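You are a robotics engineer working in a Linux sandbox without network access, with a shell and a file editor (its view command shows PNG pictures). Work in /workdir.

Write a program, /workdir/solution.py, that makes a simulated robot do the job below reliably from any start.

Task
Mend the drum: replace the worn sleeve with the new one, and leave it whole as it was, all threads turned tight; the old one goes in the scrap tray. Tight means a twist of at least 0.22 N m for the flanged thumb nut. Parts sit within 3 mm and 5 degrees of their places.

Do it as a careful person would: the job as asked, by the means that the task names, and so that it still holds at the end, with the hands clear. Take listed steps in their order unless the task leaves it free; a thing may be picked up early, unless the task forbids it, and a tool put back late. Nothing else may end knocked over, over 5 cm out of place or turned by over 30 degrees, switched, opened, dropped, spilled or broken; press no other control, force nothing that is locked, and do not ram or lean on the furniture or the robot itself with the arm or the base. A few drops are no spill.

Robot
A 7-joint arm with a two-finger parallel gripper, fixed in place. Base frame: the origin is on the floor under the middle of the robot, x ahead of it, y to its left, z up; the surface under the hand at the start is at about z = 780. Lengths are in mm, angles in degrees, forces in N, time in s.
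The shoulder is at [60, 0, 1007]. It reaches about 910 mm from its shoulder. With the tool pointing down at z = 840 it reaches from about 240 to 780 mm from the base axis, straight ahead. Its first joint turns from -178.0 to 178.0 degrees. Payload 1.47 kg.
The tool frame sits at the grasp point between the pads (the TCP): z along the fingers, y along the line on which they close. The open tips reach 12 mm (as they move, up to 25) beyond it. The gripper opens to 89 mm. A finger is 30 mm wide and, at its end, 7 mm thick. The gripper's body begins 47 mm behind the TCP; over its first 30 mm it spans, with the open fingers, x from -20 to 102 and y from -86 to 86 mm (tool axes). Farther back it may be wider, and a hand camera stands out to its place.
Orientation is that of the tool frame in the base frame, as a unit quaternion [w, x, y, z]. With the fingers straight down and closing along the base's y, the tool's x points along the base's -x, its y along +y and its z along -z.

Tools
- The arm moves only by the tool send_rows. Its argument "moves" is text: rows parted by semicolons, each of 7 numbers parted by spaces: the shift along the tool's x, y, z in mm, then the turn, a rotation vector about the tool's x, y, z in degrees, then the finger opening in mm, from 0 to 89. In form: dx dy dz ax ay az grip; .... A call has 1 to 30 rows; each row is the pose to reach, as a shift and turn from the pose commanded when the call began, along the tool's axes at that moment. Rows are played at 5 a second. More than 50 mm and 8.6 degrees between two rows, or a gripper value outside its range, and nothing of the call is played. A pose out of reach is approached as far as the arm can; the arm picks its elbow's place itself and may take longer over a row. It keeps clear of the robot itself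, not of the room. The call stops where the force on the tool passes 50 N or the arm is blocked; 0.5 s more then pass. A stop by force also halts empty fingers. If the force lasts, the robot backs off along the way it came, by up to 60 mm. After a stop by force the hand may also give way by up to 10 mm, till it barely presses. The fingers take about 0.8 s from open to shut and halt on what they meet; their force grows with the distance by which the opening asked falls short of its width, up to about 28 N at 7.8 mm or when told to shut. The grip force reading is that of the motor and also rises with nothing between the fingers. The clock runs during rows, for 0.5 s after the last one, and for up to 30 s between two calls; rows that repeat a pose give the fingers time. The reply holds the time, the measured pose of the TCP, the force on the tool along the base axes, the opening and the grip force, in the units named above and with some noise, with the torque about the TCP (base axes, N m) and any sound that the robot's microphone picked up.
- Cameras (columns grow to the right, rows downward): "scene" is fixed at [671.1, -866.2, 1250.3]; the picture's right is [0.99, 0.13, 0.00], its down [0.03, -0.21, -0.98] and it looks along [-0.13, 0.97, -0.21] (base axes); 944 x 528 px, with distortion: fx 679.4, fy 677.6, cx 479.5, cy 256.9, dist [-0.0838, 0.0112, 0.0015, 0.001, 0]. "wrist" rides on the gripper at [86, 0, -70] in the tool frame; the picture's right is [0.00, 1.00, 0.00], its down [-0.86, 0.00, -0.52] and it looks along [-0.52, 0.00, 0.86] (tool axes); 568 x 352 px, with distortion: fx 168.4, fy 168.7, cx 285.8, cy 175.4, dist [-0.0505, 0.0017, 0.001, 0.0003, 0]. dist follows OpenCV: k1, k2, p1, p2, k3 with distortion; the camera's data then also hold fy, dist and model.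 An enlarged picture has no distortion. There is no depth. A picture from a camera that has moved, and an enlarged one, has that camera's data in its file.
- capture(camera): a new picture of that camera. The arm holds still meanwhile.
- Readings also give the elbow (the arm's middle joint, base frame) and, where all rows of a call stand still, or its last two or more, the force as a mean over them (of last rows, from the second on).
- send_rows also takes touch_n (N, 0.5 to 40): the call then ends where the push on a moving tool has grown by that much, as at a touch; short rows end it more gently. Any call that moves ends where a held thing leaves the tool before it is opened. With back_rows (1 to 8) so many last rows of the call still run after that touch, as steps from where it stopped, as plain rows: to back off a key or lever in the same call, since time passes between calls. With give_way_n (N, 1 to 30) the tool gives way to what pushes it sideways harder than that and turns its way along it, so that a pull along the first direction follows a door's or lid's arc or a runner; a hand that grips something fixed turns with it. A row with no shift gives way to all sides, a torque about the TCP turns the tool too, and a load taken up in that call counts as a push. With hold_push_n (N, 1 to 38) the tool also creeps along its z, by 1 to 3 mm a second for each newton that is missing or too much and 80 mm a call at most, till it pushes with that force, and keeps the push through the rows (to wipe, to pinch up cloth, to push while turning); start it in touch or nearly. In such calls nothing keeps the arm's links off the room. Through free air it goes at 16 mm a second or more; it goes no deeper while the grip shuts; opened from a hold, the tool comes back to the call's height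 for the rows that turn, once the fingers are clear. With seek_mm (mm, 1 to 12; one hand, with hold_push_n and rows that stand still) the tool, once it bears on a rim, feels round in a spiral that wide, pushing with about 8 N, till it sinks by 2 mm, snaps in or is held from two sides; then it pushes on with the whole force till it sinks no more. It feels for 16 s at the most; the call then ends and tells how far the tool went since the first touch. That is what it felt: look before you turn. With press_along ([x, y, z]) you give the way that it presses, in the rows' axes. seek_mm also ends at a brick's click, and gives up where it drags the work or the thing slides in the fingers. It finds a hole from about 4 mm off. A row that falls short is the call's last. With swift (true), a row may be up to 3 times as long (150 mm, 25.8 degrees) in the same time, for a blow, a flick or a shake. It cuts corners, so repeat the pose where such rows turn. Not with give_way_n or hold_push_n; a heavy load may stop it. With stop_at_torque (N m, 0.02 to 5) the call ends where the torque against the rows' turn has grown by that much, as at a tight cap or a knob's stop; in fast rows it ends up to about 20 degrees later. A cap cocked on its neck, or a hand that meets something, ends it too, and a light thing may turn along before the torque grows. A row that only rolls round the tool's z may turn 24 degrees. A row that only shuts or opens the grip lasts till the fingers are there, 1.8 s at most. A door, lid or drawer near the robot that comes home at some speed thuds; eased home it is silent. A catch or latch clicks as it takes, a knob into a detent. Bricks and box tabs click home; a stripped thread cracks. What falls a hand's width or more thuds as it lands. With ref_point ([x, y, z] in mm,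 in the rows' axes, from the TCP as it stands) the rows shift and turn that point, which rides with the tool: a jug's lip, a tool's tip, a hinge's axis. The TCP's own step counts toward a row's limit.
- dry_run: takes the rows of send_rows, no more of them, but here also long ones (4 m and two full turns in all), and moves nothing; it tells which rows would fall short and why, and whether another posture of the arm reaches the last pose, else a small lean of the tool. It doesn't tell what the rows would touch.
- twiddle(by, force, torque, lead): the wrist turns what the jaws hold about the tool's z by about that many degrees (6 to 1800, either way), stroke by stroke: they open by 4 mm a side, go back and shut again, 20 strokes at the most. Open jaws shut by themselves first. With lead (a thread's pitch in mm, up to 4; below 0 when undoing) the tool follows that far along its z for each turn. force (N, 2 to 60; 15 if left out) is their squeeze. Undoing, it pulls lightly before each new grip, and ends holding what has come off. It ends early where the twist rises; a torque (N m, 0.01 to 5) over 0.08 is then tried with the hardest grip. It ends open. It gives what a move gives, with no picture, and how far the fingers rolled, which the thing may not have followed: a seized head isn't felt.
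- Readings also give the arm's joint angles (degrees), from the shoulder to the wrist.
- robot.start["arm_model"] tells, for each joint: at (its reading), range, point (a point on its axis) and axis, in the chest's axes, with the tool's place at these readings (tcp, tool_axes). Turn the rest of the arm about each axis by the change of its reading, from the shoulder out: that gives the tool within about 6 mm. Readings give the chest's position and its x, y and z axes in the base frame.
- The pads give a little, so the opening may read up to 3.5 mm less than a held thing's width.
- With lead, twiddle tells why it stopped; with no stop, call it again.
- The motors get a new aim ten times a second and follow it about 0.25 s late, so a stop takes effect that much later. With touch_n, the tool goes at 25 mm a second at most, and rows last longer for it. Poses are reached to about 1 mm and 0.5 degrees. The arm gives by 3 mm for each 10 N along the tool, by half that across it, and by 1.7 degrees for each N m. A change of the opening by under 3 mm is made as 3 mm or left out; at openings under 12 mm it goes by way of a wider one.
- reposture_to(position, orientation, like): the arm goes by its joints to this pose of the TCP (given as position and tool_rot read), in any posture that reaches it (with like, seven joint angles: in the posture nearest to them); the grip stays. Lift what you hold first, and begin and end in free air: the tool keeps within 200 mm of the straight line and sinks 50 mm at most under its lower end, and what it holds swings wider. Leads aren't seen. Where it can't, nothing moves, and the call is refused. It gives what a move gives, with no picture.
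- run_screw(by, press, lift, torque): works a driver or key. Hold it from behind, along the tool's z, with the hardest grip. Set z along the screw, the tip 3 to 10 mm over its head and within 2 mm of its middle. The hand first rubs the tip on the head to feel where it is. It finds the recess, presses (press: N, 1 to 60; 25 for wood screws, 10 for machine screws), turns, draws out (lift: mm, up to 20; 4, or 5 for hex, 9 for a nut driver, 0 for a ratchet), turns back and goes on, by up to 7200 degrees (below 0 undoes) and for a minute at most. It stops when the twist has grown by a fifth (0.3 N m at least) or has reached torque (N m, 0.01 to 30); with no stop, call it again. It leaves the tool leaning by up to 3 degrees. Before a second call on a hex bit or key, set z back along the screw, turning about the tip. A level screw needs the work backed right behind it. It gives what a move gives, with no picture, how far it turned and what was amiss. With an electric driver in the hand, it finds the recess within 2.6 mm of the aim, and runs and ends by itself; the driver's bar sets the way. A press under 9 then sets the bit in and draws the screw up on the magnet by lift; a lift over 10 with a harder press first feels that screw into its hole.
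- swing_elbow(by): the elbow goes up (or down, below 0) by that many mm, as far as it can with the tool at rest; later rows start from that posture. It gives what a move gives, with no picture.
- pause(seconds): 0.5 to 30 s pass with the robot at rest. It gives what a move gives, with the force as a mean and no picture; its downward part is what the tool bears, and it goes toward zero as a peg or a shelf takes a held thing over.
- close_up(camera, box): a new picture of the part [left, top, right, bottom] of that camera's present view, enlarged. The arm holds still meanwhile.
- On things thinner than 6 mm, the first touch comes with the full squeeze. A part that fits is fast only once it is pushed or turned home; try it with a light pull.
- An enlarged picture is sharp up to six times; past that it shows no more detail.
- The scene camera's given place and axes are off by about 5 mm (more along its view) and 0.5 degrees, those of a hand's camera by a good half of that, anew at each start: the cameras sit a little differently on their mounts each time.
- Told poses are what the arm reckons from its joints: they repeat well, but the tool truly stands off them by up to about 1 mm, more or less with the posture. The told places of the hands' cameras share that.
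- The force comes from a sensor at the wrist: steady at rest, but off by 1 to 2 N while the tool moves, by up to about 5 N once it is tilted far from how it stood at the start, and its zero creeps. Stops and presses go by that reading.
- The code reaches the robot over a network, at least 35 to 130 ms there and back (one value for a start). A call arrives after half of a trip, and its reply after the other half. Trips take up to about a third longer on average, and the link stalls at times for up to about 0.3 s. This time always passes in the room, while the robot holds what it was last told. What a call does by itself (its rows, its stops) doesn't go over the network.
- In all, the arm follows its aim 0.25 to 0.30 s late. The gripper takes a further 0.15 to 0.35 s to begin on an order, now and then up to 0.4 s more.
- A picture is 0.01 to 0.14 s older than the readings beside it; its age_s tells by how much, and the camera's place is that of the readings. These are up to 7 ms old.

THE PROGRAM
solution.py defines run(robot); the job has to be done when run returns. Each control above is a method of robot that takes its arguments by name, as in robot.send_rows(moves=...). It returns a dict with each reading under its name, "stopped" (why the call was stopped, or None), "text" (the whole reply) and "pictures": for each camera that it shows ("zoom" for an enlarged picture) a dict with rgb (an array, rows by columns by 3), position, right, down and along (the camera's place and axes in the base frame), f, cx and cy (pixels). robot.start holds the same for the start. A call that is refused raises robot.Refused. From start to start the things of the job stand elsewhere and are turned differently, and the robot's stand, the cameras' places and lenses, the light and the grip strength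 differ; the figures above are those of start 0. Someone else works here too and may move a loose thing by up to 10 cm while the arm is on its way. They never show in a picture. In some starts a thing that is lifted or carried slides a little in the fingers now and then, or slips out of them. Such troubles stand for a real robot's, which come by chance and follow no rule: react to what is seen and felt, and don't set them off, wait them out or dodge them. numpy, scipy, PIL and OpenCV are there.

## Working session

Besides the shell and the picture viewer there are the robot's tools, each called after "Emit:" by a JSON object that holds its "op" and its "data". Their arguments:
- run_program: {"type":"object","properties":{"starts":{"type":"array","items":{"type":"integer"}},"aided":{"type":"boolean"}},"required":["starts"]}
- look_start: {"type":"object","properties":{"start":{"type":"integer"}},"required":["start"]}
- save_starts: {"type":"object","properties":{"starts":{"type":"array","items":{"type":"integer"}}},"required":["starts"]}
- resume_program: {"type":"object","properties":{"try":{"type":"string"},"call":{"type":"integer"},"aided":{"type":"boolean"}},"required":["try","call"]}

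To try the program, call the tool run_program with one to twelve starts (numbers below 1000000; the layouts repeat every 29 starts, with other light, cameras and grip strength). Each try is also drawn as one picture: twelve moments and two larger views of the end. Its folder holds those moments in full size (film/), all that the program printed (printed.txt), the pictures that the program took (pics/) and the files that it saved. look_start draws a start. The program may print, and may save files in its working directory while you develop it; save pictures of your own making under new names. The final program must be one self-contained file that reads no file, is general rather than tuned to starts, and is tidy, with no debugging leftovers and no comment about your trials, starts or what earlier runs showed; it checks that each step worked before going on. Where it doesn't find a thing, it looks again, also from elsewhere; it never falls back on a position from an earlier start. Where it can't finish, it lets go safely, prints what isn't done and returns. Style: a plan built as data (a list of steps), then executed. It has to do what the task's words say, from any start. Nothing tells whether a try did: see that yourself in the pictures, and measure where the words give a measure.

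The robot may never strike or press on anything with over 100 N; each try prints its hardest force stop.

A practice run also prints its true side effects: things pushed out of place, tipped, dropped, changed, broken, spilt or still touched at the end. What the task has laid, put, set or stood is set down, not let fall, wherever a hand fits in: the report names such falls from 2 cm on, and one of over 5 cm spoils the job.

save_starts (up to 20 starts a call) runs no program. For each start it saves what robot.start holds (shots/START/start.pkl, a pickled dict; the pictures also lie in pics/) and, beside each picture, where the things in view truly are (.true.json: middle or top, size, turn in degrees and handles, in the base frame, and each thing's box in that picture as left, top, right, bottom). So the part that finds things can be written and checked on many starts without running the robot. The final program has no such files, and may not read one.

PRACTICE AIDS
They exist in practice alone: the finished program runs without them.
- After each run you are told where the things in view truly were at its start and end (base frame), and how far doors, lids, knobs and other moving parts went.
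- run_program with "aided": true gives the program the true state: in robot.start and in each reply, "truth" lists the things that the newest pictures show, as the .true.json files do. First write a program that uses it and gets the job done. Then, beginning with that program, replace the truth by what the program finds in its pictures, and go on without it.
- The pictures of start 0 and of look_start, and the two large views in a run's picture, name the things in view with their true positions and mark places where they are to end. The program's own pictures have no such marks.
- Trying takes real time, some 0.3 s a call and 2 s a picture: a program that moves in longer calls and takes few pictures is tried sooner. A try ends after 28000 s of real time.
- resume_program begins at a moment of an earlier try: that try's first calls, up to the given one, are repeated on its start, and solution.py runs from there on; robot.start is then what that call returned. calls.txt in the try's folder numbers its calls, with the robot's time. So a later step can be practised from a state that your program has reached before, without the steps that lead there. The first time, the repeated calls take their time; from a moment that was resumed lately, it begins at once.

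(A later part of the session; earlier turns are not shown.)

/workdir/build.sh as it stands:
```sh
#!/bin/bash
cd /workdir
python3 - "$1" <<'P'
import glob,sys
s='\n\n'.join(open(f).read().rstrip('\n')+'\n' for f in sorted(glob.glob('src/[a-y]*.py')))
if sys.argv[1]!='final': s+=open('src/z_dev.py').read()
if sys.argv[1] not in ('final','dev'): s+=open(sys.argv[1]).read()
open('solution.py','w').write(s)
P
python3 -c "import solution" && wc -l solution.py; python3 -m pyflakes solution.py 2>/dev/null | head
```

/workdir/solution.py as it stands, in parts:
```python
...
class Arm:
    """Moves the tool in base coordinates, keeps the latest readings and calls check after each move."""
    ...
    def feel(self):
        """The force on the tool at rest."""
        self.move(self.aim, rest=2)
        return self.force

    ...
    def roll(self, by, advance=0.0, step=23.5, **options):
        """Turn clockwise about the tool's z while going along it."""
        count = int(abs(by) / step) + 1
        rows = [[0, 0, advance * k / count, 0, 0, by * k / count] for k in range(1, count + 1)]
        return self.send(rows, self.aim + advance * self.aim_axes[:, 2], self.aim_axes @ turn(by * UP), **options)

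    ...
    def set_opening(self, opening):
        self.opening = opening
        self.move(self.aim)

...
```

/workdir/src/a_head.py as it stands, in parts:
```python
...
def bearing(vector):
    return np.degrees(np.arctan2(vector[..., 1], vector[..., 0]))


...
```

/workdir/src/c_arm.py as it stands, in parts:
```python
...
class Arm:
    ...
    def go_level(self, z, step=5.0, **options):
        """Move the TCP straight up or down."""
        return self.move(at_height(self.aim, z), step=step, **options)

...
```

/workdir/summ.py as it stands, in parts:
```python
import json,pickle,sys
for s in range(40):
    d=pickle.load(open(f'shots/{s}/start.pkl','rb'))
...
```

Emit:
{"op": "run_program", "data": {"starts": [212,213,214,215,216,217,218,219,220,221,222,223]}}

```text
start 212: the program ran to its end; ended at 894 s after 469 calls; force stops 0; side effects: none; picture: runs/026_start212/film.png
truly, at the start (base frame, mm): arbor block middle [181.0, -596.0, 867.0], turned -146.0 degrees; new sleeve middle [110.0, -673.0, 796.0], turned -143.0 degrees; spacer ring middle [181.0, -596.0, 848.0], turned -146.0 degrees; blue sleeve middle [181.0, -596.0, 870.0], turned -146.0 degrees; spacer ring middle [181.0, -596.0, 892.0], turned -146.0 degrees; yellow sleeve middle [181.0, -596.0, 914.0], turned -146.0 degrees; flanged thumb nut middle [181.0, -596.0, 940.0], turned -146.0 degrees; worn sleeve middle [181.0, -596.0, 826.0], turned -146.0 degrees; scrap top [390.0, -375.0, 784.0], turned -102.0 degrees; wooden holder middle [142.0, -438.0, 859.0], turned -135.0 degrees; scrap tray middle [390.0, -375.0, 797.0], turned -102.0 degrees
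truly, at the end (base frame, mm): arbor block middle [180.0, -596.0, 867.0], turned -147.0 degrees; new sleeve middle [181.0, -596.0, 826.0], turned -121.0 degrees; spacer ring middle [181.0, -596.0, 848.0], turned 158.0 degrees; blue sleeve middle [181.0, -596.0, 870.0], turned -102.0 degrees; spacer ring middle [181.0, -596.0, 892.0], turned -155.0 degrees; yellow sleeve middle [181.0, -596.0, 914.0], turned -147.0 degrees; flanged thumb nut middle [180.0, -596.0, 940.0], turned 128.0 degrees; worn sleeve middle [389.0, -377.0, 800.0], turned 38.0 degrees; scrap top [390.0, -375.0, 784.0], turned -102.0 degrees; wooden holder middle [142.0, -438.0, 859.0], turned -135.0 degrees; leaflet middle [407.0, -671.0, 913.0], turned -134.0 degrees; scrap tray middle [390.0, -375.0, 797.0], turned -102.0 degrees
Setback: the fingers did not get the nut.
Setback: the nut is not where it was.

start 213: the program ran to its end; ended at 911 s after 477 calls; force stops 0; side effects: none; picture: runs/026_start213/film.png
truly, at the start (base frame, mm): arbor block middle [633.0, -223.0, 867.0], turned -120.0 degrees; new sleeve middle [497.0, -402.0, 796.0], turned -120.0 degrees; blue sleeve middle [633.0, -223.0, 870.0], turned -120.0 degrees; spacer ring middle [633.0, -223.0, 892.0], turned -120.0 degrees; yellow sleeve middle [633.0, -223.0, 914.0], turned -120.0 degrees; flanged thumb nut middle [633.0, -223.0, 940.0], turned -120.0 degrees; worn sleeve middle [633.0, -223.0, 826.0], turned -120.0 degrees; scrap top [806.0, -60.0, 784.0], turned -118.0 degrees; wooden holder middle [495.0, -156.0, 859.0], turned -135.0 degrees
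truly, at the end (base frame, mm): arbor block middle [633.0, -223.0, 867.0], turned -120.0 degrees; new sleeve middle [632.0, -223.0, 826.0], turned -43.0 degrees; blue sleeve middle [633.0, -223.0, 870.0], turned -102.0 degrees; spacer ring middle [633.0, -224.0, 892.0], turned -126.0 degrees; yellow sleeve middle [633.0, -223.0, 914.0], turned -130.0 degrees; flanged thumb nut middle [633.0, -223.0, 940.0], turned 143.0 degrees; worn sleeve middle [807.0, -60.0, 800.0], turned -139.0 degrees; scrap top [807.0, -60.0, 784.0], turned -118.0 degrees; wooden holder middle [495.0, -156.0, 859.0], turned -135.0 degrees; leaflet middle [732.0, -428.0, 913.0], turned -136.0 degrees; scrap tray middle [807.0, -60.0, 797.0], turned -118.0 degrees
Setback: the lower ring slipped out of the fingers.
Setback: the lower ring slipped out of the fingers.

start 214: the program ran to its end; ended at 1014 s after 499 calls; force stops 0; side effects: none; picture: runs/026_start214/film.png
truly, at the start (base frame, mm): arbor block middle [700.0, 72.0, 867.0], turned 3.0 degrees; new sleeve middle [788.0, 95.0, 796.0], turned -7.0 degrees; spacer ring middle [700.0, 72.0, 848.0], turned 3.0 degrees; blue sleeve middle [700.0, 72.0, 870.0], turned 3.0 degrees; spacer ring middle [700.0, 72.0, 892.0], turned 3.0 degrees; yellow sleeve middle [700.0, 72.0, 914.0], turned 3.0 degrees; flanged thumb nut middle [700.0, 72.0, 940.0], turned 3.0 degrees; worn sleeve middle [700.0, 72.0, 826.0], turned 3.0 degrees; scrap top [391.0, -8.0, 784.0], turned -19.0 degrees; leaflet middle [581.0, 255.0, 913.0], turned 2.0 degrees; scrap tray middle [391.0, -8.0, 797.0], turned -19.0 degrees
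truly, at the end (base frame, mm): arbor block middle [700.0, 72.0, 867.0], turned 3.0 degrees; new sleeve middle [700.0, 72.0, 826.0], turned -105.0 degrees; spacer ring middle [699.0, 72.0, 848.0], turned 11.0 degrees; blue sleeve middle [700.0, 72.0, 870.0], turned -5.0 degrees; spacer ring middle [700.0, 72.0, 892.0], turned 131.0 degrees; yellow sleeve middle [700.0, 71.0, 914.0], turned 13.0 degrees; flanged thumb nut middle [700.0, 72.0, 940.0], turned -103.0 degrees; worn sleeve middle [390.0, -8.0, 800.0], turned -118.0 degrees; scrap top [391.0, -8.0, 784.0], turned -19.0 degrees; wooden holder middle [610.0, -90.0, 859.0], turned 0.0 degrees; leaflet middle [581.0, 255.0, 913.0], turned 2.0 degrees; scrap tray middle [391.0, -8.0, 797.0], turned -19.0 degrees
Setback: the new sleeve has to be gripped anew.
Setback: the upper ring slipped out of the fingers.

start 215: the program ran to its end; ended at 878 s after 462 calls; force stops 0; side effects: none; picture: runs/026_start215/film.png
truly, at the start (base frame, mm): arbor block middle [350.0, 490.0, 867.0], turned -24.0 degrees; new sleeve middle [391.0, 528.0, 820.0], turned -50.0 degrees; spacer ring middle [350.0, 489.0, 848.0], turned -21.0 degrees; blue sleeve middle [350.0, 490.0, 870.0], turned -21.0 degrees; spacer ring middle [351.0, 490.0, 892.0], turned -21.0 degrees; yellow sleeve middle [351.0, 490.0, 914.0], turned -21.0 degrees; flanged thumb nut middle [350.0, 490.0, 940.0], turned -20.0 degrees; worn sleeve middle [350.0, 489.0, 826.0], turned -22.0 degrees; scrap top [107.0, 707.0, 784.0], turned -19.0 degrees; wooden holder middle [463.0, 158.0, 859.0], turned 52.0 degrees; wooden holder middle [527.0, 244.0, 859.0], turned 57.0 degrees; wooden holder middle [547.0, 98.0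, 859.0], turned -39.0 degrees; wooden holder middle [458.0, 31.0, 859.0], turned -41.0 degrees; wooden holder middle [612.0, 185.0, 859.0], turned -35.0 degrees; wooden holder middle [614.0, 313.0, 859.0], turned 50.0 degrees
truly, at the end (base frame, mm): arbor block middle [350.0, 490.0, 867.0], turned -24.0 degrees; new sleeve middle [351.0, 489.0, 826.0], turned -49.0 degrees; spacer ring middle [351.0, 489.0, 848.0], turned -127.0 degrees; blue sleeve middle [351.0, 489.0, 870.0], turned -17.0 degrees; spacer ring middle [350.0, 489.0, 892.0], turned -21.0 degrees; yellow sleeve middle [350.0, 489.0, 914.0], turned -22.0 degrees; flanged thumb nut middle [350.0, 490.0, 940.0], turned -11.0 degrees; worn sleeve middle [107.0, 706.0, 800.0], turned -31.0 degrees; wooden holder middle [155.0, 495.0, 859.0], turned -45.0 degrees; wooden holder middle [527.0, 244.0, 859.0], turned 57.0 degrees; wooden holder middle [463.0, 158.0, 859.0], turned 52.0 degrees; wooden holder middle [614.0, 313.0, 859.0], turned 50.0 degrees; leaflet middle [365.0, 789.0, 913.0], turned -48.0 degrees; wooden holder middle [612.0, 185.0, 859.0], turned -35.0 degrees
Setback: the lower ring slipped out of the fingers.

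start 216: the program ran to its end; ended at 1123 s after 551 calls; force stops 0; side effects: none; picture: runs/026_start216/film.png
truly, at the start (base frame, mm): arbor block middle [402.0, -456.0, 867.0], turned -159.0 degrees; new sleeve middle [364.0, -568.0, 796.0], turned -142.0 degrees; spacer ring middle [402.0, -456.0, 848.0], turned -159.0 degrees; blue sleeve middle [402.0, -456.0, 870.0], turned -159.0 degrees; spacer ring middle [402.0, -456.0, 892.0], turned -159.0 degrees; yellow sleeve middle [402.0, -456.0, 914.0], turned -159.0 degrees; flanged thumb nut middle [402.0, -456.0, 940.0], turned -159.0 degrees; worn sleeve middle [402.0, -456.0, 826.0], turned -159.0 degrees; scrap top [567.0, -283.0, 784.0], turned -156.0 degrees; wooden holder middle [354.0, -297.0, 859.0], turned -135.0 degrees
truly, at the end (base frame, mm): arbor block middle [403.0, -456.0, 867.0], turned -159.0 degrees; new sleeve middle [403.0, -456.0, 826.0], turned -89.0 degrees; spacer ring middle [403.0, -457.0, 848.0], turned -149.0 degrees; blue sleeve middle [402.0, -456.0, 870.0], turned 136.0 degrees; spacer ring middle [402.0, -456.0, 892.0], turned -155.0 degrees; yellow sleeve middle [402.0, -456.0, 914.0], turned -159.0 degrees; flanged thumb nut middle [403.0, -456.0, 940.0], turned 22.0 degrees; worn sleeve middle [568.0, -284.0, 800.0], turned -120.0 degrees; scrap top [567.0, -283.0, 784.0], turned -156.0 degrees; wooden holder middle [354.0, -297.0, 859.0], turned -135.0 degrees; leaflet middle [604.0, -545.0, 913.0], turned -136.0 degrees; scrap tray middle [567.0, -283.0, 797.0], turned -156.0 degrees; wooden holder middle [103.0, -668.0, 859.0], turned -33.0 degrees
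Setback: the nut slipped out of the fingers.
Setback: the nut slipped out of the fingers.
Setback: the lower ring slipped out of the fingers.
Setback: the new sleeve has to be gripped anew.
Setback: the nut has to be gripped anew.

start 217: the program ran to its end; ended at 830 s after 427 calls; force stops 0; side effects: none; picture: runs/026_start217/film.png
truly, at the start (base frame, mm): arbor block middle [648.0, 146.0, 867.0], turned -98.0 degrees; new sleeve middle [681.0, 23.0, 796.0], turned -69.0 degrees; spacer ring middle [648.0, 146.0, 848.0], turned -98.0 degrees; blue sleeve middle [648.0, 146.0, 870.0], turned -98.0 degrees; spacer ring middle [648.0, 146.0, 892.0], turned -98.0 degrees; yellow sleeve middle [648.0, 146.0, 914.0], turned -98.0 degrees; flanged thumb nut middle [648.0, 146.0, 940.0], turned -98.0 degrees; worn sleeve middle [648.0, 146.0, 826.0], turned -98.0 degrees; scrap top [669.0, 323.0, 784.0], turned -84.0 degrees; wooden holder middle [510.0, 140.0, 859.0], turned -90.0 degrees; wooden holder middle [489.0, -316.0, 859.0], turned 7.0 degrees
truly, at the end (base frame, mm): arbor block middle [648.0, 146.0, 867.0], turned -98.0 degrees; new sleeve middle [649.0, 147.0, 826.0], turned -8.0 degrees; spacer ring middle [649.0, 147.0, 848.0], turned -92.0 degrees; blue sleeve middle [649.0, 147.0, 870.0], turned -97.0 degrees; spacer ring middle [649.0, 146.0, 892.0], turned -95.0 degrees; yellow sleeve middle [649.0, 146.0, 914.0], turned -88.0 degrees; flanged thumb nut middle [648.0, 146.0, 940.0], turned -179.0 degrees; worn sleeve middle [670.0, 324.0, 800.0], turned 106.0 degrees; scrap top [670.0, 323.0, 784.0], turned -84.0 degrees; wooden holder middle [510.0, 140.0, 859.0], turned -90.0 degrees; scrap tray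 middle [670.0, 323.0, 797.0], turned -84.0 degrees; leaflet middle [869.0, 198.0, 913.0], turned -92.0 degrees

start 218: the program ran to its end; ended at 795 s after 434 calls; force stops 0; side effects: none; picture: runs/026_start218/film.png
truly, at the start (base frame, mm): arbor block middle [495.0, 111.0, 867.0], turned -87.0 degrees; new sleeve middle [497.0, -38.0, 796.0], turned -89.0 degrees; spacer ring middle [495.0, 111.0, 848.0], turned -87.0 degrees; blue sleeve middle [495.0, 111.0, 870.0], turned -87.0 degrees; spacer ring middle [495.0, 111.0, 892.0], turned -87.0 degrees; yellow sleeve middle [495.0, 111.0, 914.0], turned -87.0 degrees; flanged thumb nut middle [495.0, 111.0, 940.0], turned -87.0 degrees; worn sleeve middle [495.0, 111.0, 826.0], turned -87.0 degrees; scrap top [506.0, 431.0, 784.0], turned -92.0 degrees; wooden holder middle [360.0, 140.0, 859.0], turned -90.0 degrees
truly, at the end (base frame, mm): arbor block middle [495.0, 111.0, 867.0], turned -87.0 degrees; new sleeve middle [494.0, 112.0, 826.0], turned -85.0 degrees; spacer ring middle [495.0, 112.0, 848.0], turned -79.0 degrees; blue sleeve middle [495.0, 112.0, 870.0], turned 173.0 degrees; spacer ring middle [495.0, 112.0, 892.0], turned -90.0 degrees; yellow sleeve middle [495.0, 112.0, 914.0], turned -93.0 degrees; flanged thumb nut middle [495.0, 111.0, 940.0], turned 63.0 degrees; worn sleeve middle [506.0, 429.0, 800.0], turned 102.0 degrees; scrap top [506.0, 431.0, 784.0], turned -92.0 degrees; wooden holder middle [360.0, 140.0, 859.0], turned -90.0 degrees; leaflet middle [709.0, 196.0, 913.0], turned -90.0 degrees

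start 219: the program ran to its end; ended at 804 s after 433 calls; force stops 0; side effects: none; picture: runs/026_start219/film.png
truly, at the start (base frame, mm): arbor block middle [307.0, -612.0, 867.0], turned -129.0 degrees; new sleeve middle [138.0, -794.0, 796.0], turned -126.0 degrees; spacer ring middle [307.0, -612.0, 848.0], turned -129.0 degrees; blue sleeve middle [307.0, -612.0, 870.0], turned -129.0 degrees; spacer ring middle [307.0, -612.0, 892.0], turned -129.0 degrees; yellow sleeve middle [307.0, -612.0, 914.0], turned -129.0 degrees; flanged thumb nut middle [307.0, -612.0, 940.0], turned -129.0 degrees; worn sleeve middle [307.0, -612.0, 826.0], turned -129.0 degrees; scrap top [413.0, -479.0, 784.0], turned -109.0 degrees
truly, at the end (base frame, mm): arbor block middle [307.0, -612.0, 867.0], turned -129.0 degrees; new sleeve middle [307.0, -612.0, 826.0], turned 135.0 degrees; spacer ring middle [306.0, -612.0, 848.0], turned -120.0 degrees; blue sleeve middle [307.0, -612.0, 870.0], turned -152.0 degrees; spacer ring middle [308.0, -612.0, 892.0], turned -123.0 degrees; yellow sleeve middle [307.0, -612.0, 914.0], turned -129.0 degrees; flanged thumb nut middle [307.0, -612.0, 940.0], turned -81.0 degrees; worn sleeve middle [412.0, -478.0, 800.0], turned -150.0 degrees; scrap top [413.0, -479.0, 784.0], turned -109.0 degrees; wooden holder middle [142.0, -580.0, 859.0], turned -135.0 degrees; scrap tray middle [413.0, -479.0, 797.0], turned -109.0 degrees; leaflet middle [415.0, -797.0, 913.0], turned -137.0 degrees

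start 220: the program ran to its end; ended at 868 s after 452 calls; force stops 0; side effects: none; picture: runs/026_start220/film.png
truly, at the start (base frame, mm): arbor block middle [664.0, 191.0, 867.0], turned -63.0 degrees; new sleeve middle [770.0, 179.0, 796.0], turned -69.0 degrees; spacer ring middle [664.0, 191.0, 848.0], turned -63.0 degrees; blue sleeve middle [664.0, 191.0, 870.0], turned -63.0 degrees; spacer ring middle [664.0, 191.0, 892.0], turned -63.0 degrees; yellow sleeve middle [664.0, 191.0, 914.0], turned -63.0 degrees; flanged thumb nut middle [664.0, 191.0, 940.0], turned -63.0 degrees; worn sleeve middle [664.0, 191.0, 826.0], turned -63.0 degrees; scrap top [449.0, 429.0, 784.0], turned -24.0 degrees; wooden holder middle [509.0, 142.0, 859.0], turned -45.0 degrees
truly, at the end (base frame, mm): arbor block middle [664.0, 191.0, 867.0], turned -63.0 degrees; new sleeve middle [664.0, 190.0, 826.0], turned -30.0 degrees; spacer ring middle [664.0, 191.0, 848.0], turned 152.0 degrees; blue sleeve middle [664.0, 191.0, 870.0], turned -118.0 degrees; spacer ring middle [663.0, 191.0, 892.0], turned -63.0 degrees; yellow sleeve middle [664.0, 191.0, 914.0], turned -64.0 degrees; flanged thumb nut middle [664.0, 191.0, 940.0], turned 139.0 degrees; worn sleeve middle [450.0, 427.0, 800.0], turned -68.0 degrees; scrap top [449.0, 429.0, 784.0], turned -24.0 degrees; wooden holder middle [509.0, 142.0, 859.0], turned -45.0 degrees; leaflet middle [737.0, 428.0, 913.0], turned -45.0 degrees; scrap tray middle [449.0, 429.0, 797.0], turned -24.0 degrees
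Setback: the new sleeve has to be gripped anew.

start 221: the program ran to its end; ended at 960 s after 492 calls; force stops 0; side effects: none; picture: runs/026_start221/film.png
truly, at the start (base frame, mm): arbor block middle [314.0, 580.0, 867.0], turned -45.0 degrees; new sleeve middle [419.0, 517.0, 796.0], turned -28.0 degrees; spacer ring middle [314.0, 580.0, 848.0], turned -45.0 degrees; blue sleeve middle [314.0, 580.0, 870.0], turned -45.0 degrees; spacer ring middle [314.0, 580.0, 892.0], turned -45.0 degrees; yellow sleeve middle [314.0, 580.0, 914.0], turned -45.0 degrees; flanged thumb nut middle [314.0, 580.0, 940.0], turned -45.0 degrees; worn sleeve middle [314.0, 580.0, 826.0], turned -45.0 degrees; scrap top [46.0, 786.0, 784.0], turned -46.0 degrees; wooden holder middle [155.0, 495.0, 859.0], turned -45.0 degrees
truly, at the end (base frame, mm): arbor block middle [315.0, 580.0, 867.0], turned -45.0 degrees; new sleeve middle [315.0, 580.0, 826.0], turned -7.0 degrees; spacer ring middle [315.0, 580.0, 848.0], turned -54.0 degrees; blue sleeve middle [315.0, 580.0, 870.0], turned -47.0 degrees; spacer ring middle [315.0, 580.0, 892.0], turned -40.0 degrees; yellow sleeve middle [315.0, 581.0, 914.0], turned -157.0 degrees; flanged thumb nut middle [315.0, 580.0, 940.0], turned -141.0 degrees; worn sleeve middle [48.0, 788.0, 800.0], turned -121.0 degrees; scrap top [46.0, 786.0, 784.0], turned -46.0 degrees; wooden holder middle [155.0, 495.0, 859.0], turned -45.0 degrees; leaflet middle [385.0, 768.0, 913.0], turned -43.0 degrees; wooden holder middle [527.0, 244.0, 859.0], turned 57.0 degrees; wooden holder middle [614.0, 313.0, 859.0], turned 50.0 degrees
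Setback: the fingers did not get the yellow sleeve.
Setback: the yellow sleeve is not where it was.

start 222: the program ran to its end; ended at 831 s after 439 calls; force stops 0; side effects: none; picture: runs/026_start222/film.png
truly, at the start (base frame, mm): arbor block middle [521.0, 290.0, 867.0], turned -129.0 degrees; new sleeve middle [544.0, 97.0, 796.0], turned -82.0 degrees; spacer ring middle [521.0, 290.0, 848.0], turned -129.0 degrees; blue sleeve middle [521.0, 290.0, 870.0], turned -129.0 degrees; spacer ring middle [521.0, 290.0, 892.0], turned -129.0 degrees; yellow sleeve middle [521.0, 290.0, 914.0], turned -129.0 degrees; flanged thumb nut middle [521.0, 290.0, 940.0], turned -129.0 degrees; worn sleeve middle [521.0, 290.0, 826.0], turned -129.0 degrees; scrap top [442.0, 485.0, 784.0], turned -105.0 degrees; wooden holder middle [360.0, 240.0, 859.0], turned -90.0 degrees
truly, at the end (base frame, mm): arbor block middle [521.0, 290.0, 867.0], turned -129.0 degrees; new sleeve middle [521.0, 289.0, 826.0], turned 118.0 degrees; spacer ring middle [521.0, 289.0, 848.0], turned -135.0 degrees; blue sleeve middle [522.0, 290.0, 870.0], turned -169.0 degrees; spacer ring middle [522.0, 289.0, 892.0], turned 76.0 degrees; yellow sleeve middle [521.0, 289.0, 914.0], turned -129.0 degrees; flanged thumb nut middle [521.0, 290.0, 940.0], turned 107.0 degrees; worn sleeve middle [443.0, 484.0, 800.0], turned 64.0 degrees; scrap top [442.0, 485.0, 784.0], turned -105.0 degrees; wooden holder middle [360.0, 240.0, 859.0], turned -90.0 degrees; leaflet middle [722.0, 223.0, 913.0], turned -90.0 degrees; scrap tray middle [442.0, 485.0, 797.0], turned -105.0 degrees

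start 223: the program ran to its end; ended at 903 s after 470 calls; force stops 0; side effects: none; picture: runs/026_start223/film.png
truly, at the start (base frame, mm): arbor block middle [21.0, -600.0, 867.0], turned -172.0 degrees; new sleeve middle [50.0, -644.0, 820.0], turned 166.0 degrees; spacer ring middle [21.0, -600.0, 848.0], turned -171.0 degrees; blue sleeve middle [21.0, -600.0, 870.0], turned -171.0 degrees; spacer ring middle [21.0, -600.0, 892.0], turned -171.0 degrees; yellow sleeve middle [21.0, -600.0, 914.0], turned -171.0 degrees; flanged thumb nut middle [21.0, -600.0, 940.0], turned -172.0 degrees; worn sleeve middle [21.0, -600.0, 826.0], turned -171.0 degrees; scrap top [318.0, -574.0, 784.0], turned -148.0 degrees; wooden holder middle [-316.0, -439.0, 859.0], turned -83.0 degrees; wooden holder middle [-402.0, -346.0, 859.0], turned -176.0 degrees; wooden holder middle [-300.0, -545.0, 859.0], turned -78.0 degrees; wooden holder middle [-418.0, -456.0, 859.0], turned -174.0 degrees
truly, at the end (base frame, mm): arbor block middle [21.0, -600.0, 867.0], turned -172.0 degrees; new sleeve middle [20.0, -600.0, 826.0], turned -52.0 degrees; spacer ring middle [20.0, -600.0, 848.0], turned -177.0 degrees; blue sleeve middle [21.0, -600.0, 870.0], turned -138.0 degrees; spacer ring middle [20.0, -600.0, 892.0], turned -171.0 degrees; yellow sleeve middle [20.0, -600.0, 914.0], turned 131.0 degrees; flanged thumb nut middle [21.0, -600.0, 940.0], turned -179.0 degrees; worn sleeve middle [315.0, -576.0, 800.0], turned -94.0 degrees; scrap top [318.0, -574.0, 784.0], turned -148.0 degrees; wooden holder middle [140.0, -460.0, 859.0], turned 180.0 degrees; leaflet middle [169.0, -799.0, 913.0], turned -179.0 degrees; wooden holder middle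 [-300.0, -545.0, 859.0], turned -78.0 degrees; wooden holder middle [-316.0, -439.0, 859.0], turned -83.0 degrees; scrap tray middle [318.0, -574.0, 797.0], turned -148.0 degrees; wooden holder middle [-313.0, -655.0, 859.0], turned -85.0 degrees
Setback: the fingers did not get the yellow sleeve.
Setback: the yellow sleeve is not where it was.
```

```bash
cd /workdir && cp solution.py final_026.py && tail -8 runs/026_start218/calls.txt; cat > x5.py <<'P'

def run(robot):
    arm = Arm(robot, lambda: None)
    T = []
    note = arm.note
    def n(r): note(r); T.append(r['wrist_torque'][2])
    arm.note = n
    arm.opening = arm.width
    arm.feel(); print('open', arm.width, T[-1], arm.place)
    arm.set_opening(0); arm.feel(); print('shut', arm.width, T[-1])
    out = []
    for k in range(10):
        arm.roll(1.5); out.append('%.1f:%.2f/%.1f' % (arm.joints[6], T[-1], arm.width))
        if abs(T[-1]) > 0.28: break
    print('cw', *out)
    arm.set_opening(45); arm.set_opening(0); arm.feel(); out = []
    for k in range(45):
        arm.roll(-1.5 if k < 30 else -6); out.append('%.1f:%.2f/%.1f' % (arm.joints[6], T[-1], arm.width))
    print('ccw', *out)
    arm.set_opening(50)
P
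./build.sh x5.py
```

```text
427 774.9 s send_rows
428 775.7 s send_rows
429 776.9 s send_rows
430 777.7 s send_rows
431 791.5 s twiddle
432 792.7 s send_rows
433 794.0 s send_rows
434 795.1 s send_rows
1689 solution.py
```

Emit:
{"op": "resume_program", "data": {"try": "026_start218", "call": 432}}

```text
start 218: the program ran to its end; ended at 842 s after 53 calls; force stops 0; side effects: none; picture: runs/027_start218/film.png
truly, at the start (base frame, mm): arbor block middle [495.0, 111.0, 867.0], turned -87.0 degrees; new sleeve middle [497.0, -38.0, 796.0], turned -89.0 degrees; spacer ring middle [495.0, 111.0, 848.0], turned -87.0 degrees; blue sleeve middle [495.0, 111.0, 870.0], turned -87.0 degrees; spacer ring middle [495.0, 111.0, 892.0], turned -87.0 degrees; yellow sleeve middle [495.0, 111.0, 914.0], turned -87.0 degrees; flanged thumb nut middle [495.0, 111.0, 940.0], turned -87.0 degrees; worn sleeve middle [495.0, 111.0, 826.0], turned -87.0 degrees; scrap top [506.0, 431.0, 784.0], turned -92.0 degrees; wooden holder middle [360.0, 140.0, 859.0], turned -90.0 degrees
truly, at the end (base frame, mm): arbor block middle [494.0, 111.0, 867.0], turned -87.0 degrees; new sleeve middle [494.0, 111.0, 826.0], turned -85.0 degrees; blue sleeve middle [495.0, 111.0, 870.0], turned 174.0 degrees; spacer ring middle [495.0, 111.0, 892.0], turned -89.0 degrees; yellow sleeve middle [494.0, 111.0, 914.0], turned -93.0 degrees; flanged thumb nut middle [494.0, 111.0, 940.0], turned 66.0 degrees; wooden holder middle [360.0, 140.0, 859.0], turned -90.0 degrees; leaflet middle [709.0, 196.0, 913.0], turned -90.0 degrees; scrap tray middle [506.0, 431.0, 797.0], turned -92.0 degrees; wooden holder middle [445.0, -300.0, 859.0], turned 12.0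 degrees; wooden holder middle [555.0, -313.0, 859.0], turned 5.0 degrees
open 56.8 -0.01 [496.5 109.6 959.3]
shut 31.2 0.04
cw -115.0:0.53/31.6
ccw -115.2:0.12/31.2 -116.0:-0.43/31.2 -117.2:-0.68/31.6 -118.8:-0.61/32.0 -120.4:-0.59/32.0 -122.1:-0.52/32.4 -123.7:-0.53/32.8 -125.3:-0.50/32.8 -126.9:-0.47/33.2 -128.2:-0.40/33.2 -129.7:-0.44/33.6 -131.2:-0.41/33.6 -132.6:-0.39/33.6 -134.2:-0.36/33.6 -135.8:-0.33/33.6 -137.3:-0.31/34.0 -138.9:-0.29/34.0 -140.5:-0.24/34.0 -142.0:-0.23/33.6 -143.4:-0.19/33.6 -144.9:-0.16/33.6 -146.6:-0.15/33.6 -148.2:-0.12/33.2 -149.7:-0.08/33.2 -151.4:0.00/32.8 -152.6:-0.04/32.8 -154.4:-0.02/32.4 -155.9:0.01/32.4 -157.6:0.08/32.0 -158.9:0.05/31.6 -163.7:-0.61/31.6 -170.2:-0.49/32.8 -175.0:-0.41/33.6 -142.4:-0.29/34.0 -148.0:-0.19/33.6 -154.2:-0.08/33.2 -159.8:0.08/32.4 -164.7:-0.36/31.2 -169.7:-0.50/32.4 -174.6:-0.46/33.2 -174.7:-0.31/33.6 -175.1:-0.07/34.0 -175.2:-0.07/34.0 -175.2:-0.04/34.0 -175.2:-0.04/34.0
```

```bash
cd /workdir && sed -n 46,60p runs/026_start218/calls.txt; python3 - <<'P'
s=open('x5.py').read()
s=s.replace("for k in range(10):","for k in range(0):").replace("range(45)","range(40)")
open('x5.py','w').write(s)
P
./build.sh x5.py
```

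```text
46 54.2 s send_rows
47 55.0 s send_rows
48 55.0 s close_up
49 56.3 s send_rows
50 58.9 s send_rows
51 60.1 s send_rows
52 61.5 s send_rows
53 62.7 s send_rows
54 64.1 s send_rows
55 69.3 s send_rows
56 70.7 s send_rows
57 72.3 s send_rows
58 75.3 s send_rows
59 76.5 s send_rows
60 77.9 s send_rows
1689 solution.py
```

Emit:
{"op": "resume_program", "data": {"try": "026_start218", "call": 51}}

```text
start 218: the program ran to its end; ended at 104 s after 47 calls; force stops 0; side effects: none; picture: runs/028_start218/film.png
truly, at the start (base frame, mm): arbor block middle [495.0, 111.0, 867.0], turned -87.0 degrees; new sleeve middle [497.0, -38.0, 796.0], turned -89.0 degrees; spacer ring middle [495.0, 111.0, 848.0], turned -87.0 degrees; blue sleeve middle [495.0, 111.0, 870.0], turned -87.0 degrees; spacer ring middle [495.0, 111.0, 892.0], turned -87.0 degrees; yellow sleeve middle [495.0, 111.0, 914.0], turned -87.0 degrees; flanged thumb nut middle [495.0, 111.0, 940.0], turned -87.0 degrees; worn sleeve middle [495.0, 111.0, 826.0], turned -87.0 degrees; scrap top [506.0, 431.0, 784.0], turned -92.0 degrees; wooden holder middle [360.0, 140.0, 859.0], turned -90.0 degrees
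truly, at the end (base frame, mm): arbor block middle [495.0, 111.0, 867.0], turned -87.0 degrees; new sleeve middle [497.0, -38.0, 796.0], turned -89.0 degrees; spacer ring middle [495.0, 111.0, 848.0], turned -87.0 degrees; blue sleeve middle [495.0, 111.0, 870.0], turned -87.0 degrees; spacer ring middle [494.0, 111.0, 892.0], turned -87.0 degrees; yellow sleeve middle [494.0, 111.0, 914.0], turned -87.0 degrees; flanged thumb nut middle [495.0, 111.0, 940.0], turned 6.0 degrees; worn sleeve middle [495.0, 111.0, 826.0], turned -87.0 degrees; scrap top [506.0, 431.0, 784.0], turned -92.0 degrees; wooden holder middle [360.0, 140.0, 859.0], turned -90.0 degrees; leaflet middle [709.0, 196.0, 913.0], turned -90.0 degrees; scrap tray middle [506.0, 431.0, 797.0], turned -92.0 degrees; wooden holder middle [445.0, -300.0, 859.0], turned 12.0 degrees; wooden holder middle [555.0, -313.0, 859.0], turned 5.0 degrees
open 56.8 0.01 [494.8 112.1 961.1]
shut 33.2 0.05
cw
ccw 133.7:-0.07/32.8 131.9:0.03/32.8 130.6:0.03/32.4 128.9:0.07/32.0 127.4:0.09/32.0 125.8:0.07/31.6 124.5:-0.12/31.6 122.9:0.03/31.6 121.4:0.03/31.6 120.2:0.02/31.2 118.5:-0.02/31.2 117.2:-0.13/31.2 116.4:-0.44/31.6 114.6:-0.41/31.6 113.1:-0.30/31.6 111.5:-0.34/31.6 110.0:-0.31/31.6 108.3:-0.27/31.6 107.1:-0.23/31.6 105.4:-0.20/31.6 104.0:-0.23/31.6 102.3:-0.19/31.6 100.8:-0.21/31.6 99.6:-0.14/31.6 97.7:-0.13/31.6 96.4:-0.14/31.6 94.6:-0.13/31.6 93.3:-0.12/31.6 91.5:-0.13/31.6 90.1:-0.05/31.6 83.9:-0.01/31.6 78.2:-0.02/31.6 72.1:-0.05/31.6 66.2:-0.04/31.6 60.0:-0.04/31.6 54.3:0.00/31.6 48.0:-0.04/31.6 42.3:0.00/31.6 36.0:-0.01/31.6 30.2:-0.04/31.6
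```

```bash
cd /workdir && sed -n 398,434p runs/026_start218/calls.txt | tr '\n' ';'; echo; grep -n -A32 -E "stop_=" runs/023_start101/log.txt | tail -42 | cut -c1-220
```

```text
398 716.6 s send_rows;399 717.9 s send_rows;400 720.9 s send_rows;401 722.1 s send_rows;402 725.3 s send_rows;403 726.5 s send_rows;404 729.5 s send_rows;405 730.7 s send_rows;406 733.7 s send_rows;407 734.9 s send_rows;408 737.9 s send_rows;409 739.5 s send_rows;410 742.5 s send_rows;411 743.7 s send_rows;412 746.7 s send_rows;413 748.1 s send_rows;414 749.5 s send_rows;415 754.7 s send_rows;416 756.1 s send_rows;417 757.3 s send_rows;418 760.2 s send_rows;419 761.4 s send_rows;420 762.8 s send_rows;421 766.7 s send_rows;422 767.5 s send_rows;423 768.8 s send_rows;424 771.1 s send_rows;425 772.5 s send_rows;426 773.8 s send_rows;427 774.9 s send_rows;428 775.7 s send_rows;429 776.9 s send_rows;430 777.7 s send_rows;431 791.5 s twiddle;432 792.7 s send_rows;433 794.0 s send_rows;434 795.1 s send_rows;
807- 792.9 #437   . send 12 [649.5 146.9 964.5] F [0.30 -0.40 -0.30] T0.01 w44.9 j3=16 
808- 794.3 #438   . send 1 [648.8 146.1 965.0] F [-0.71 -0.86 -0.08] T0.01 w31.2 j3=16 
809: 798.0 #439   . send 12 stop_=0.22 [648.8 147.2 963.6] F [-1.8 1.6 -0.3] T-0.02 w31.2 j3=-23 
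810- 800.4 #440   . send 1 [648.3 148.1 963.5] F [-0.13 -0.43 -0.36] T0.01 w44.9 j3=-23 
811- 803.5 #441   . send 12 [649.1 146.6 963.2] F [-0.40 -0.30 -0.60] T0.01 w44.9 j3=20 
812- 804.9 #442   . send 1 [649.3 145.9 963.7] F [-0.5 -1.1 -0.2] T0.03 w31.2 j3=20 
813: 808.6 #443   . send 12 stop_=0.22 [648.6 147.5 962.4] F [-1.9 1.9 -0.4] T-0.03 w31.2 j3=-23 
814- 810.8 #444   . send 1 [649.0 147.0 962.6] F [-0.79 0.27 -0.32] T0.00 w44.9 j3=-23 
815- 813.8 #445   . send 12 [649.5 146.4 963.1] F [0.10 -0.30 -0.30] T0.00 w44.9 j3=20 
816- 815.2 #446   . send 1 [649.2 146.4 962.9] F [-0.58 -0.80 -0.13] T0.01 w31.2 j3=20 
817- 816.6 #447   . send 4 [649.1 146.4 962.9] F [-3.8 -2.2 9.4] T0.01 w31.2 j3=20 
818: 821.8 #448   . send 23 stop_=0.22 [648.5 147.1 961.3] F [-5.4 -1.0 9.4] T0.04 w31.2 j3=-23 
819- 823.4 #449   . send 4 [648.5 147.1 961.3] F [-1.9 0.7 0.0] T0.04 w31.2 j3=-23 
820- 824.6 #450   . send 1 [648.8 146.2 961.3] F [-0.78 0.18 -0.25] T0.00 w44.9 j3=-23 
821- 827.5 #451   . send 12 [649.2 146.7 961.8] F [0.40 -0.40 -0.30] T0.00 w44.9 j3=20 
822- 828.8 #452   . send 1 [648.8 146.2 961.7] F [-0.43 -0.95 -0.05] T0.04 w31.2 j3=20 
823- 830.1 #453   . send 4 [648.8 146.2 961.6] F [-3.7 -2.2 9.6] T0.00 w31.2 j3=20 
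824: 834.0 #454   . send 23 stop_=0.22 [649.1 146.3 960.7] F [-0.3 -1.9 0.5] T0.08 w32.4 j3=-8 in row 17: the torque grew by the amount asked
825- 834.8 #455   . send 1 [649.0 146.3 960.8] F [0.7 -2.9 0.1] T0.16 w32.4 j3=-8 
826- 836.4 #456   . send 1 [648.9 146.4 960.8] F [0.18 -0.90 -0.18] T0.01 w44.4 j3=-8 
827- 838.6 #457   . send 8 [648.7 147.0 960.9] F [-0.10 -0.50 -0.60] T0.01 w44.4 j3=20 
828- 839.8 #458   . send 1 [648.7 146.5 960.8] F [-0.39 -0.73 0.97] T0.09 w32.4 j3=20 
829- 841.2 #459   . send 4 [649.0 146.5 960.1] F [-2.8 -2.9 8.3] T0.30 w31.9 j3=20 
830: 845.7 #460   . send 23 stop_=0.22 [650.0 147.2 960.1] F [-0.2 -0.9 1.3] T0.04 w32.9 j3=0 in row 14: the torque grew by the amount asked
831- 846.5 #461   . send 1 [650.0 147.2 960.1] F [1.6 -0.4 -0.5] T0.07 w32.9 j3=0 
832- 847.7 #462   . send 1 [650.0 147.2 960.2] F [-0.01 -0.40 -0.31] T0.00 w45.1 j3=0 
833- 849.5 #463   . send 6 [649.5 147.7 959.9] F [-0.10 -0.20 -0.40] T0.00 w45.1 j3=21 
834- 849.5 #463  <screw_down nut True
835- 849.5 #463  >twist 0.37
836- 869.2 #464   . twid 1 [647.9 146.0 961.1] F [0.18 -0.41 -0.56] T0.00 w49.9 j3=6 
837- 869.2 #464   ; fingers rolled: 120.0; strokes: 3
838- 869.2 #464  <twist False
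839- 869.2 #464  >twist 0.33
840- 885.9 #465   . twid 1 [647.5 146.5 961.8] F [-0.15 0.18 -0.67] T0.01 w50.9 j3=2 t at the wrist rose to the torque asked for
841- 885.9 #465   ; fingers rolled: 59.0; strokes: 2; stopped: the twist at the wrist rose to the torque asked for
842- 885.9 #465  <twist True
843- 885.9 #465  >let_go nut
844- 886.9 #466   . send 1 [647.5 146.5 961.8] F [-0.07 0.03 -0.55] T0.01 w56.9 j3=2 
845- 888.1 #467   . send 3 [647.4 146.0 1005.2] F [0.00 -0.20 -0.60] T0.01 w56.9 j3=2 
846- 888.1 #467 >withdraw
847- 890.0 #468  . send 3 [560.1 124.4 1094.8] F [0.20 -0.10 -0.50] T0.01 w56.9 j3=2 
848- 890.0 #468 mount [1.6 1.4 2.6 0.1 0.2 -0.1] cpu 30.41 MB 254
```

```bash
cd /workdir && cat > x5.py <<'P'

def run(robot):
    arm = Arm(robot, lambda: None)
    T = []
    note = arm.note
    def n(r):
        note(r); T.append(r['wrist_torque'][2])
        for a, v in r.items():
            if 'sound' in a or 'heard' in a: print(a, v)
    arm.note = n
    arm.opening = 22
    arm.feel(); h0 = bearing(arm.axes[:, 0])
    def go(step, count, limit):
        out = []
        for k in range(count):
            arm.roll(step); out.append('%.0f:%.2f/%.1f' % ((h0 - bearing(arm.axes[:, 0])) % 360, T[-1], arm.width))
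            if abs(T[-1]) > limit: break
        print(step, *out)
    arm.roll(110, 0.4)
    go(4, 40, 0.28)
    arm.set_opening(45); arm.set_opening(22); arm.feel()
    go(-2, 16, 9)
    go(2, 40, 9)
    arm.set_opening(50)
P
./build.sh x5.py
```

```text
1693 solution.py
```

Emit:
{"op": "resume_program", "data": {"try": "026_start218", "call": 419}}

```text
start 218: the program ran to its end; ended at 843 s after 102 calls; force stops 0; side effects: none; picture: runs/029_start218/film.png
truly, at the start (base frame, mm): arbor block middle [495.0, 111.0, 867.0], turned -87.0 degrees; new sleeve middle [497.0, -38.0, 796.0], turned -89.0 degrees; spacer ring middle [495.0, 111.0, 848.0], turned -87.0 degrees; blue sleeve middle [495.0, 111.0, 870.0], turned -87.0 degrees; spacer ring middle [495.0, 111.0, 892.0], turned -87.0 degrees; yellow sleeve middle [495.0, 111.0, 914.0], turned -87.0 degrees; flanged thumb nut middle [495.0, 111.0, 940.0], turned -87.0 degrees; worn sleeve middle [495.0, 111.0, 826.0], turned -87.0 degrees; scrap top [506.0, 431.0, 784.0], turned -92.0 degrees; wooden holder middle [360.0, 140.0, 859.0], turned -90.0 degrees
truly, at the end (base frame, mm): arbor block middle [495.0, 111.0, 867.0], turned -87.0 degrees; new sleeve middle [494.0, 112.0, 826.0], turned -86.0 degrees; spacer ring middle [340.0, 389.0, 786.0], turned 159.0 degrees; blue sleeve middle [599.0, 88.0, 807.0], turned -84.0 degrees; spacer ring middle [375.0, -8.0, 786.0], turned -113.0 degrees; yellow sleeve middle [350.0, 342.0, 796.0], turned -73.0 degrees; flanged thumb nut middle [425.0, 292.0, 790.0], turned 122.0 degrees; worn sleeve middle [505.0, 430.0, 800.0], turned 103.0 degrees; scrap top [507.0, 430.0, 784.0], turned -91.0 degrees; wooden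 holder middle [360.0, 140.0, 859.0], turned -90.0 degrees; leaflet middle [709.0, 196.0, 913.0], turned -90.0 degrees; scrap tray middle [507.0, 430.0, 797.0], turned -91.0 degrees; wooden holder middle [445.0, -300.0, 859.0], turned 12.0 degrees
4 114:-0.01/21.6 118:-0.01/21.6 122:0.00/21.6 126:0.01/21.6 130:0.00/21.6 134:0.00/21.6 138:0.00/21.6 142:0.00/21.6 146:-0.01/21.6 150:0.00/21.6 154:0.00/21.6 158:0.00/21.6 162:-0.01/21.6 166:-0.01/21.6 170:-0.01/21.6 174:-0.01/21.6 178:0.00/21.6 182:0.00/21.6 186:0.00/21.6 190:0.00/21.6 194:0.00/21.6 198:0.00/21.6 202:0.00/21.6 206:-0.01/21.6 210:0.00/21.6 214:0.00/21.6 218:0.00/21.6 222:0.00/21.6 226:0.00/21.6 230:0.00/21.6 234:0.00/21.6 238:0.01/21.6 242:0.00/21.6 246:0.00/21.6 250:-0.01/21.6 254:0.00/21.6 258:0.00/21.6 262:0.01/21.6 266:0.01/21.6 270:0.00/21.6
-2 268:-0.01/21.6 266:0.00/21.6 264:0.00/21.6 262:0.00/21.6 260:0.01/21.6 258:0.00/21.6 256:-0.01/21.6 254:0.00/21.6 252:0.00/21.6 250:0.00/21.6 248:-0.01/21.6 246:-0.01/21.6 244:0.00/21.6 242:0.00/21.6 240:-0.01/21.6 238:0.00/21.6
2 240:0.00/21.6 242:-0.01/21.6 244:0.00/21.6 246:0.00/21.6 248:0.00/21.6 250:-0.01/21.6 252:-0.01/21.6 254:0.00/21.6 256:-0.01/21.6 258:0.00/21.6 260:0.00/21.6 262:0.01/21.6 264:0.00/21.6 266:0.00/21.6 268:0.00/21.6 270:0.00/21.6 272:0.01/21.6 274:0.00/21.6 276:0.00/21.6 278:0.00/21.6 280:-0.01/21.6 282:0.00/21.6 284:-0.01/21.6 286:0.00/21.6 288:-0.01/21.6 290:0.00/21.6 292:0.00/21.6 294:0.01/21.6 296:0.00/21.6 298:0.01/21.6 300:0.00/21.6 302:0.01/21.6 304:0.00/21.6 306:0.00/21.6 308:0.00/21.6 310:0.00/21.6 312:-0.01/21.6 314:0.00/21.6 316:-0.01/21.6 318:0.00/21.6
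```

```bash
cd /workdir && for s in 217 219 222; do tail -26 runs/026_start$s/calls.txt | awk '{printf "%s:%.1f%s ", $1, $2-p, ($4=="send_rows"?"":$4); p=$2}'; echo; done
```

```text
402:772.5 403:3.4 404:1.5 405:3.1 406:1.2 407:1.5 408:5.3 409:1.4 410:1.3 411:3.2 412:1.6 413:1.5 414:3.9 415:0.9 416:1.3 417:2.2 418:1.5 419:1.5 420:0.9 421:1.0 422:1.3 423:0.9 424:12.8twiddle 425:1.3 426:1.2 427:2.1 
408:746.5 409:3.0 410:1.2 411:3.0 412:1.2 413:1.4 414:5.2 415:1.4 416:2.1 417:3.1 418:1.5 419:1.4 420:3.8 421:0.8 422:1.4 423:2.2 424:1.4 425:1.5 426:0.9 427:1.5 428:2.0 429:0.8 430:11.8twiddle 431:1.3 432:1.3 433:2.0 
414:775.3 415:3.0 416:1.3 417:3.0 418:1.4 419:1.5 420:5.2 421:1.5 422:1.2 423:3.1 424:1.4 425:1.5 426:3.8 427:0.9 428:1.2 429:2.4 430:1.4 431:1.5 432:0.9 433:0.8 434:1.2 435:0.9 436:12.7twiddle 437:1.5 438:1.2 439:1.2 
```

Emit:
{"op": "resume_program", "data": {"try": "026_start222", "call": 424}}

```text
start 222: the program ran to its end; ended at 860 s after 67 calls; force stops 0; side effects: none; picture: runs/030_start222/film.png
truly, at the start (base frame, mm): arbor block middle [521.0, 290.0, 867.0], turned -129.0 degrees; new sleeve middle [544.0, 97.0, 796.0], turned -82.0 degrees; spacer ring middle [521.0, 290.0, 848.0], turned -129.0 degrees; blue sleeve middle [521.0, 290.0, 870.0], turned -129.0 degrees; spacer ring middle [521.0, 290.0, 892.0], turned -129.0 degrees; yellow sleeve middle [521.0, 290.0, 914.0], turned -129.0 degrees; flanged thumb nut middle [521.0, 290.0, 940.0], turned -129.0 degrees; worn sleeve middle [521.0, 290.0, 826.0], turned -129.0 degrees; scrap top [442.0, 485.0, 784.0], turned -105.0 degrees; wooden holder middle [360.0, 240.0, 859.0], turned -90.0 degrees
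truly, at the end (base frame, mm): arbor block middle [521.0, 290.0, 867.0], turned -129.0 degrees; new sleeve middle [521.0, 289.0, 826.0], turned 118.0 degrees; spacer ring middle [521.0, 289.0, 848.0], turned -135.0 degrees; blue sleeve middle [522.0, 290.0, 870.0], turned -170.0 degrees; spacer ring middle [522.0, 289.0, 892.0], turned 76.0 degrees; yellow sleeve middle [521.0, 289.0, 914.0], turned -129.0 degrees; flanged thumb nut middle [521.0, 290.0, 940.0], turned -122.0 degrees; worn sleeve middle [443.0, 484.0, 800.0], turned 64.0 degrees; scrap top [442.0, 485.0, 784.0], turned -105.0 degrees; wooden holder middle [360.0, 240.0, 859.0], turned -90.0 degrees; leaflet middle [722.0, 223.0, 913.0], turned -90.0 degrees; scrap tray middle [442.0, 485.0, 797.0], turned -105.0 degrees
4 114:0.15/33.6 118:0.07/33.2 122:-0.02/32.8 126:-0.08/32.1 129:0.36/31.2
-2 129:-0.44/31.2 127:-0.54/31.6 125:-0.49/32.1 123:-0.45/32.3 121:-0.47/32.8 119:-0.43/33.2 117:-0.42/33.2 115:-0.33/33.6 113:-0.34/33.6 111:-0.29/33.6 109:-0.28/34.0 107:-0.23/34.0 105:-0.23/34.0 103:-0.20/34.0 101:-0.15/33.6 99:-0.15/33.6
2 99:0.37/33.6 101:0.33/33.6 104:0.27/34.0 106:0.22/34.0 108:0.22/34.0 110:0.22/33.6 112:0.18/33.6 114:0.13/33.6 116:0.09/33.2 118:0.04/33.2 120:0.04/32.8 122:-0.04/32.3 124:-0.11/32.3 126:-0.15/31.6 128:0.17/31.6 130:0.44/31.2 131:0.56/31.6 133:0.55/32.1 135:0.51/32.3 137:0.43/32.8 139:0.41/32.8 141:0.47/33.2 144:0.38/33.2 145:0.39/33.6 148:0.36/33.6 150:0.28/33.6 152:0.29/34.0 154:0.27/34.0 156:0.23/34.0 158:0.21/33.6 160:0.17/33.6 162:0.11/33.6 164:0.09/33.2 166:0.05/33.2 168:0.02/32.8 170:-0.01/32.3 172:-0.08/32.1 174:-0.09/31.6 176:0.21/31.6 177:0.53/31.6
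```

```bash
cd /workdir && cat > x5.py <<'P'

def run(robot):
    arm = Arm(robot, lambda: None)
    T = []
    note = arm.note
    def n(r):
        note(r); T.append(r['wrist_torque'][2])
        for a, v in r.items():
            if 'sound' in a or 'heard' in a: print(a, v)
    def yaw():
        r = robot.capture(camera='wrist')
        print('yaw', [(t['yaw'], t['centre'], t['tilt']) for t in r['truth'] if 'nut' in t['name']], arm.place, arm.force)
    arm.note = n
    arm.opening = 22
    arm.feel(); h0 = bearing(arm.axes[:, 0]); yaw()
    def go(step, count, limit):
        out = []
        for k in range(count):
            arm.roll(step); out.append('%.0f:%.2f/%.1f' % ((h0 - bearing(arm.axes[:, 0])) % 360, T[-1], arm.width))
            if abs(T[-1]) > limit: break
        print(step, *out); yaw()
    go(4, 60, 0.15)
    go(-2, 6, 9)
    go(2, 30, 0.3)
    go(-2, 6, 9)
    go(2, 30, 9)
    arm.go_level(arm.aim[2] - 7, 2); yaw()
    go(3, 25, 9)
    arm.set_opening(50)
P
./build.sh x5.py
```

```text
1698 solution.py
```

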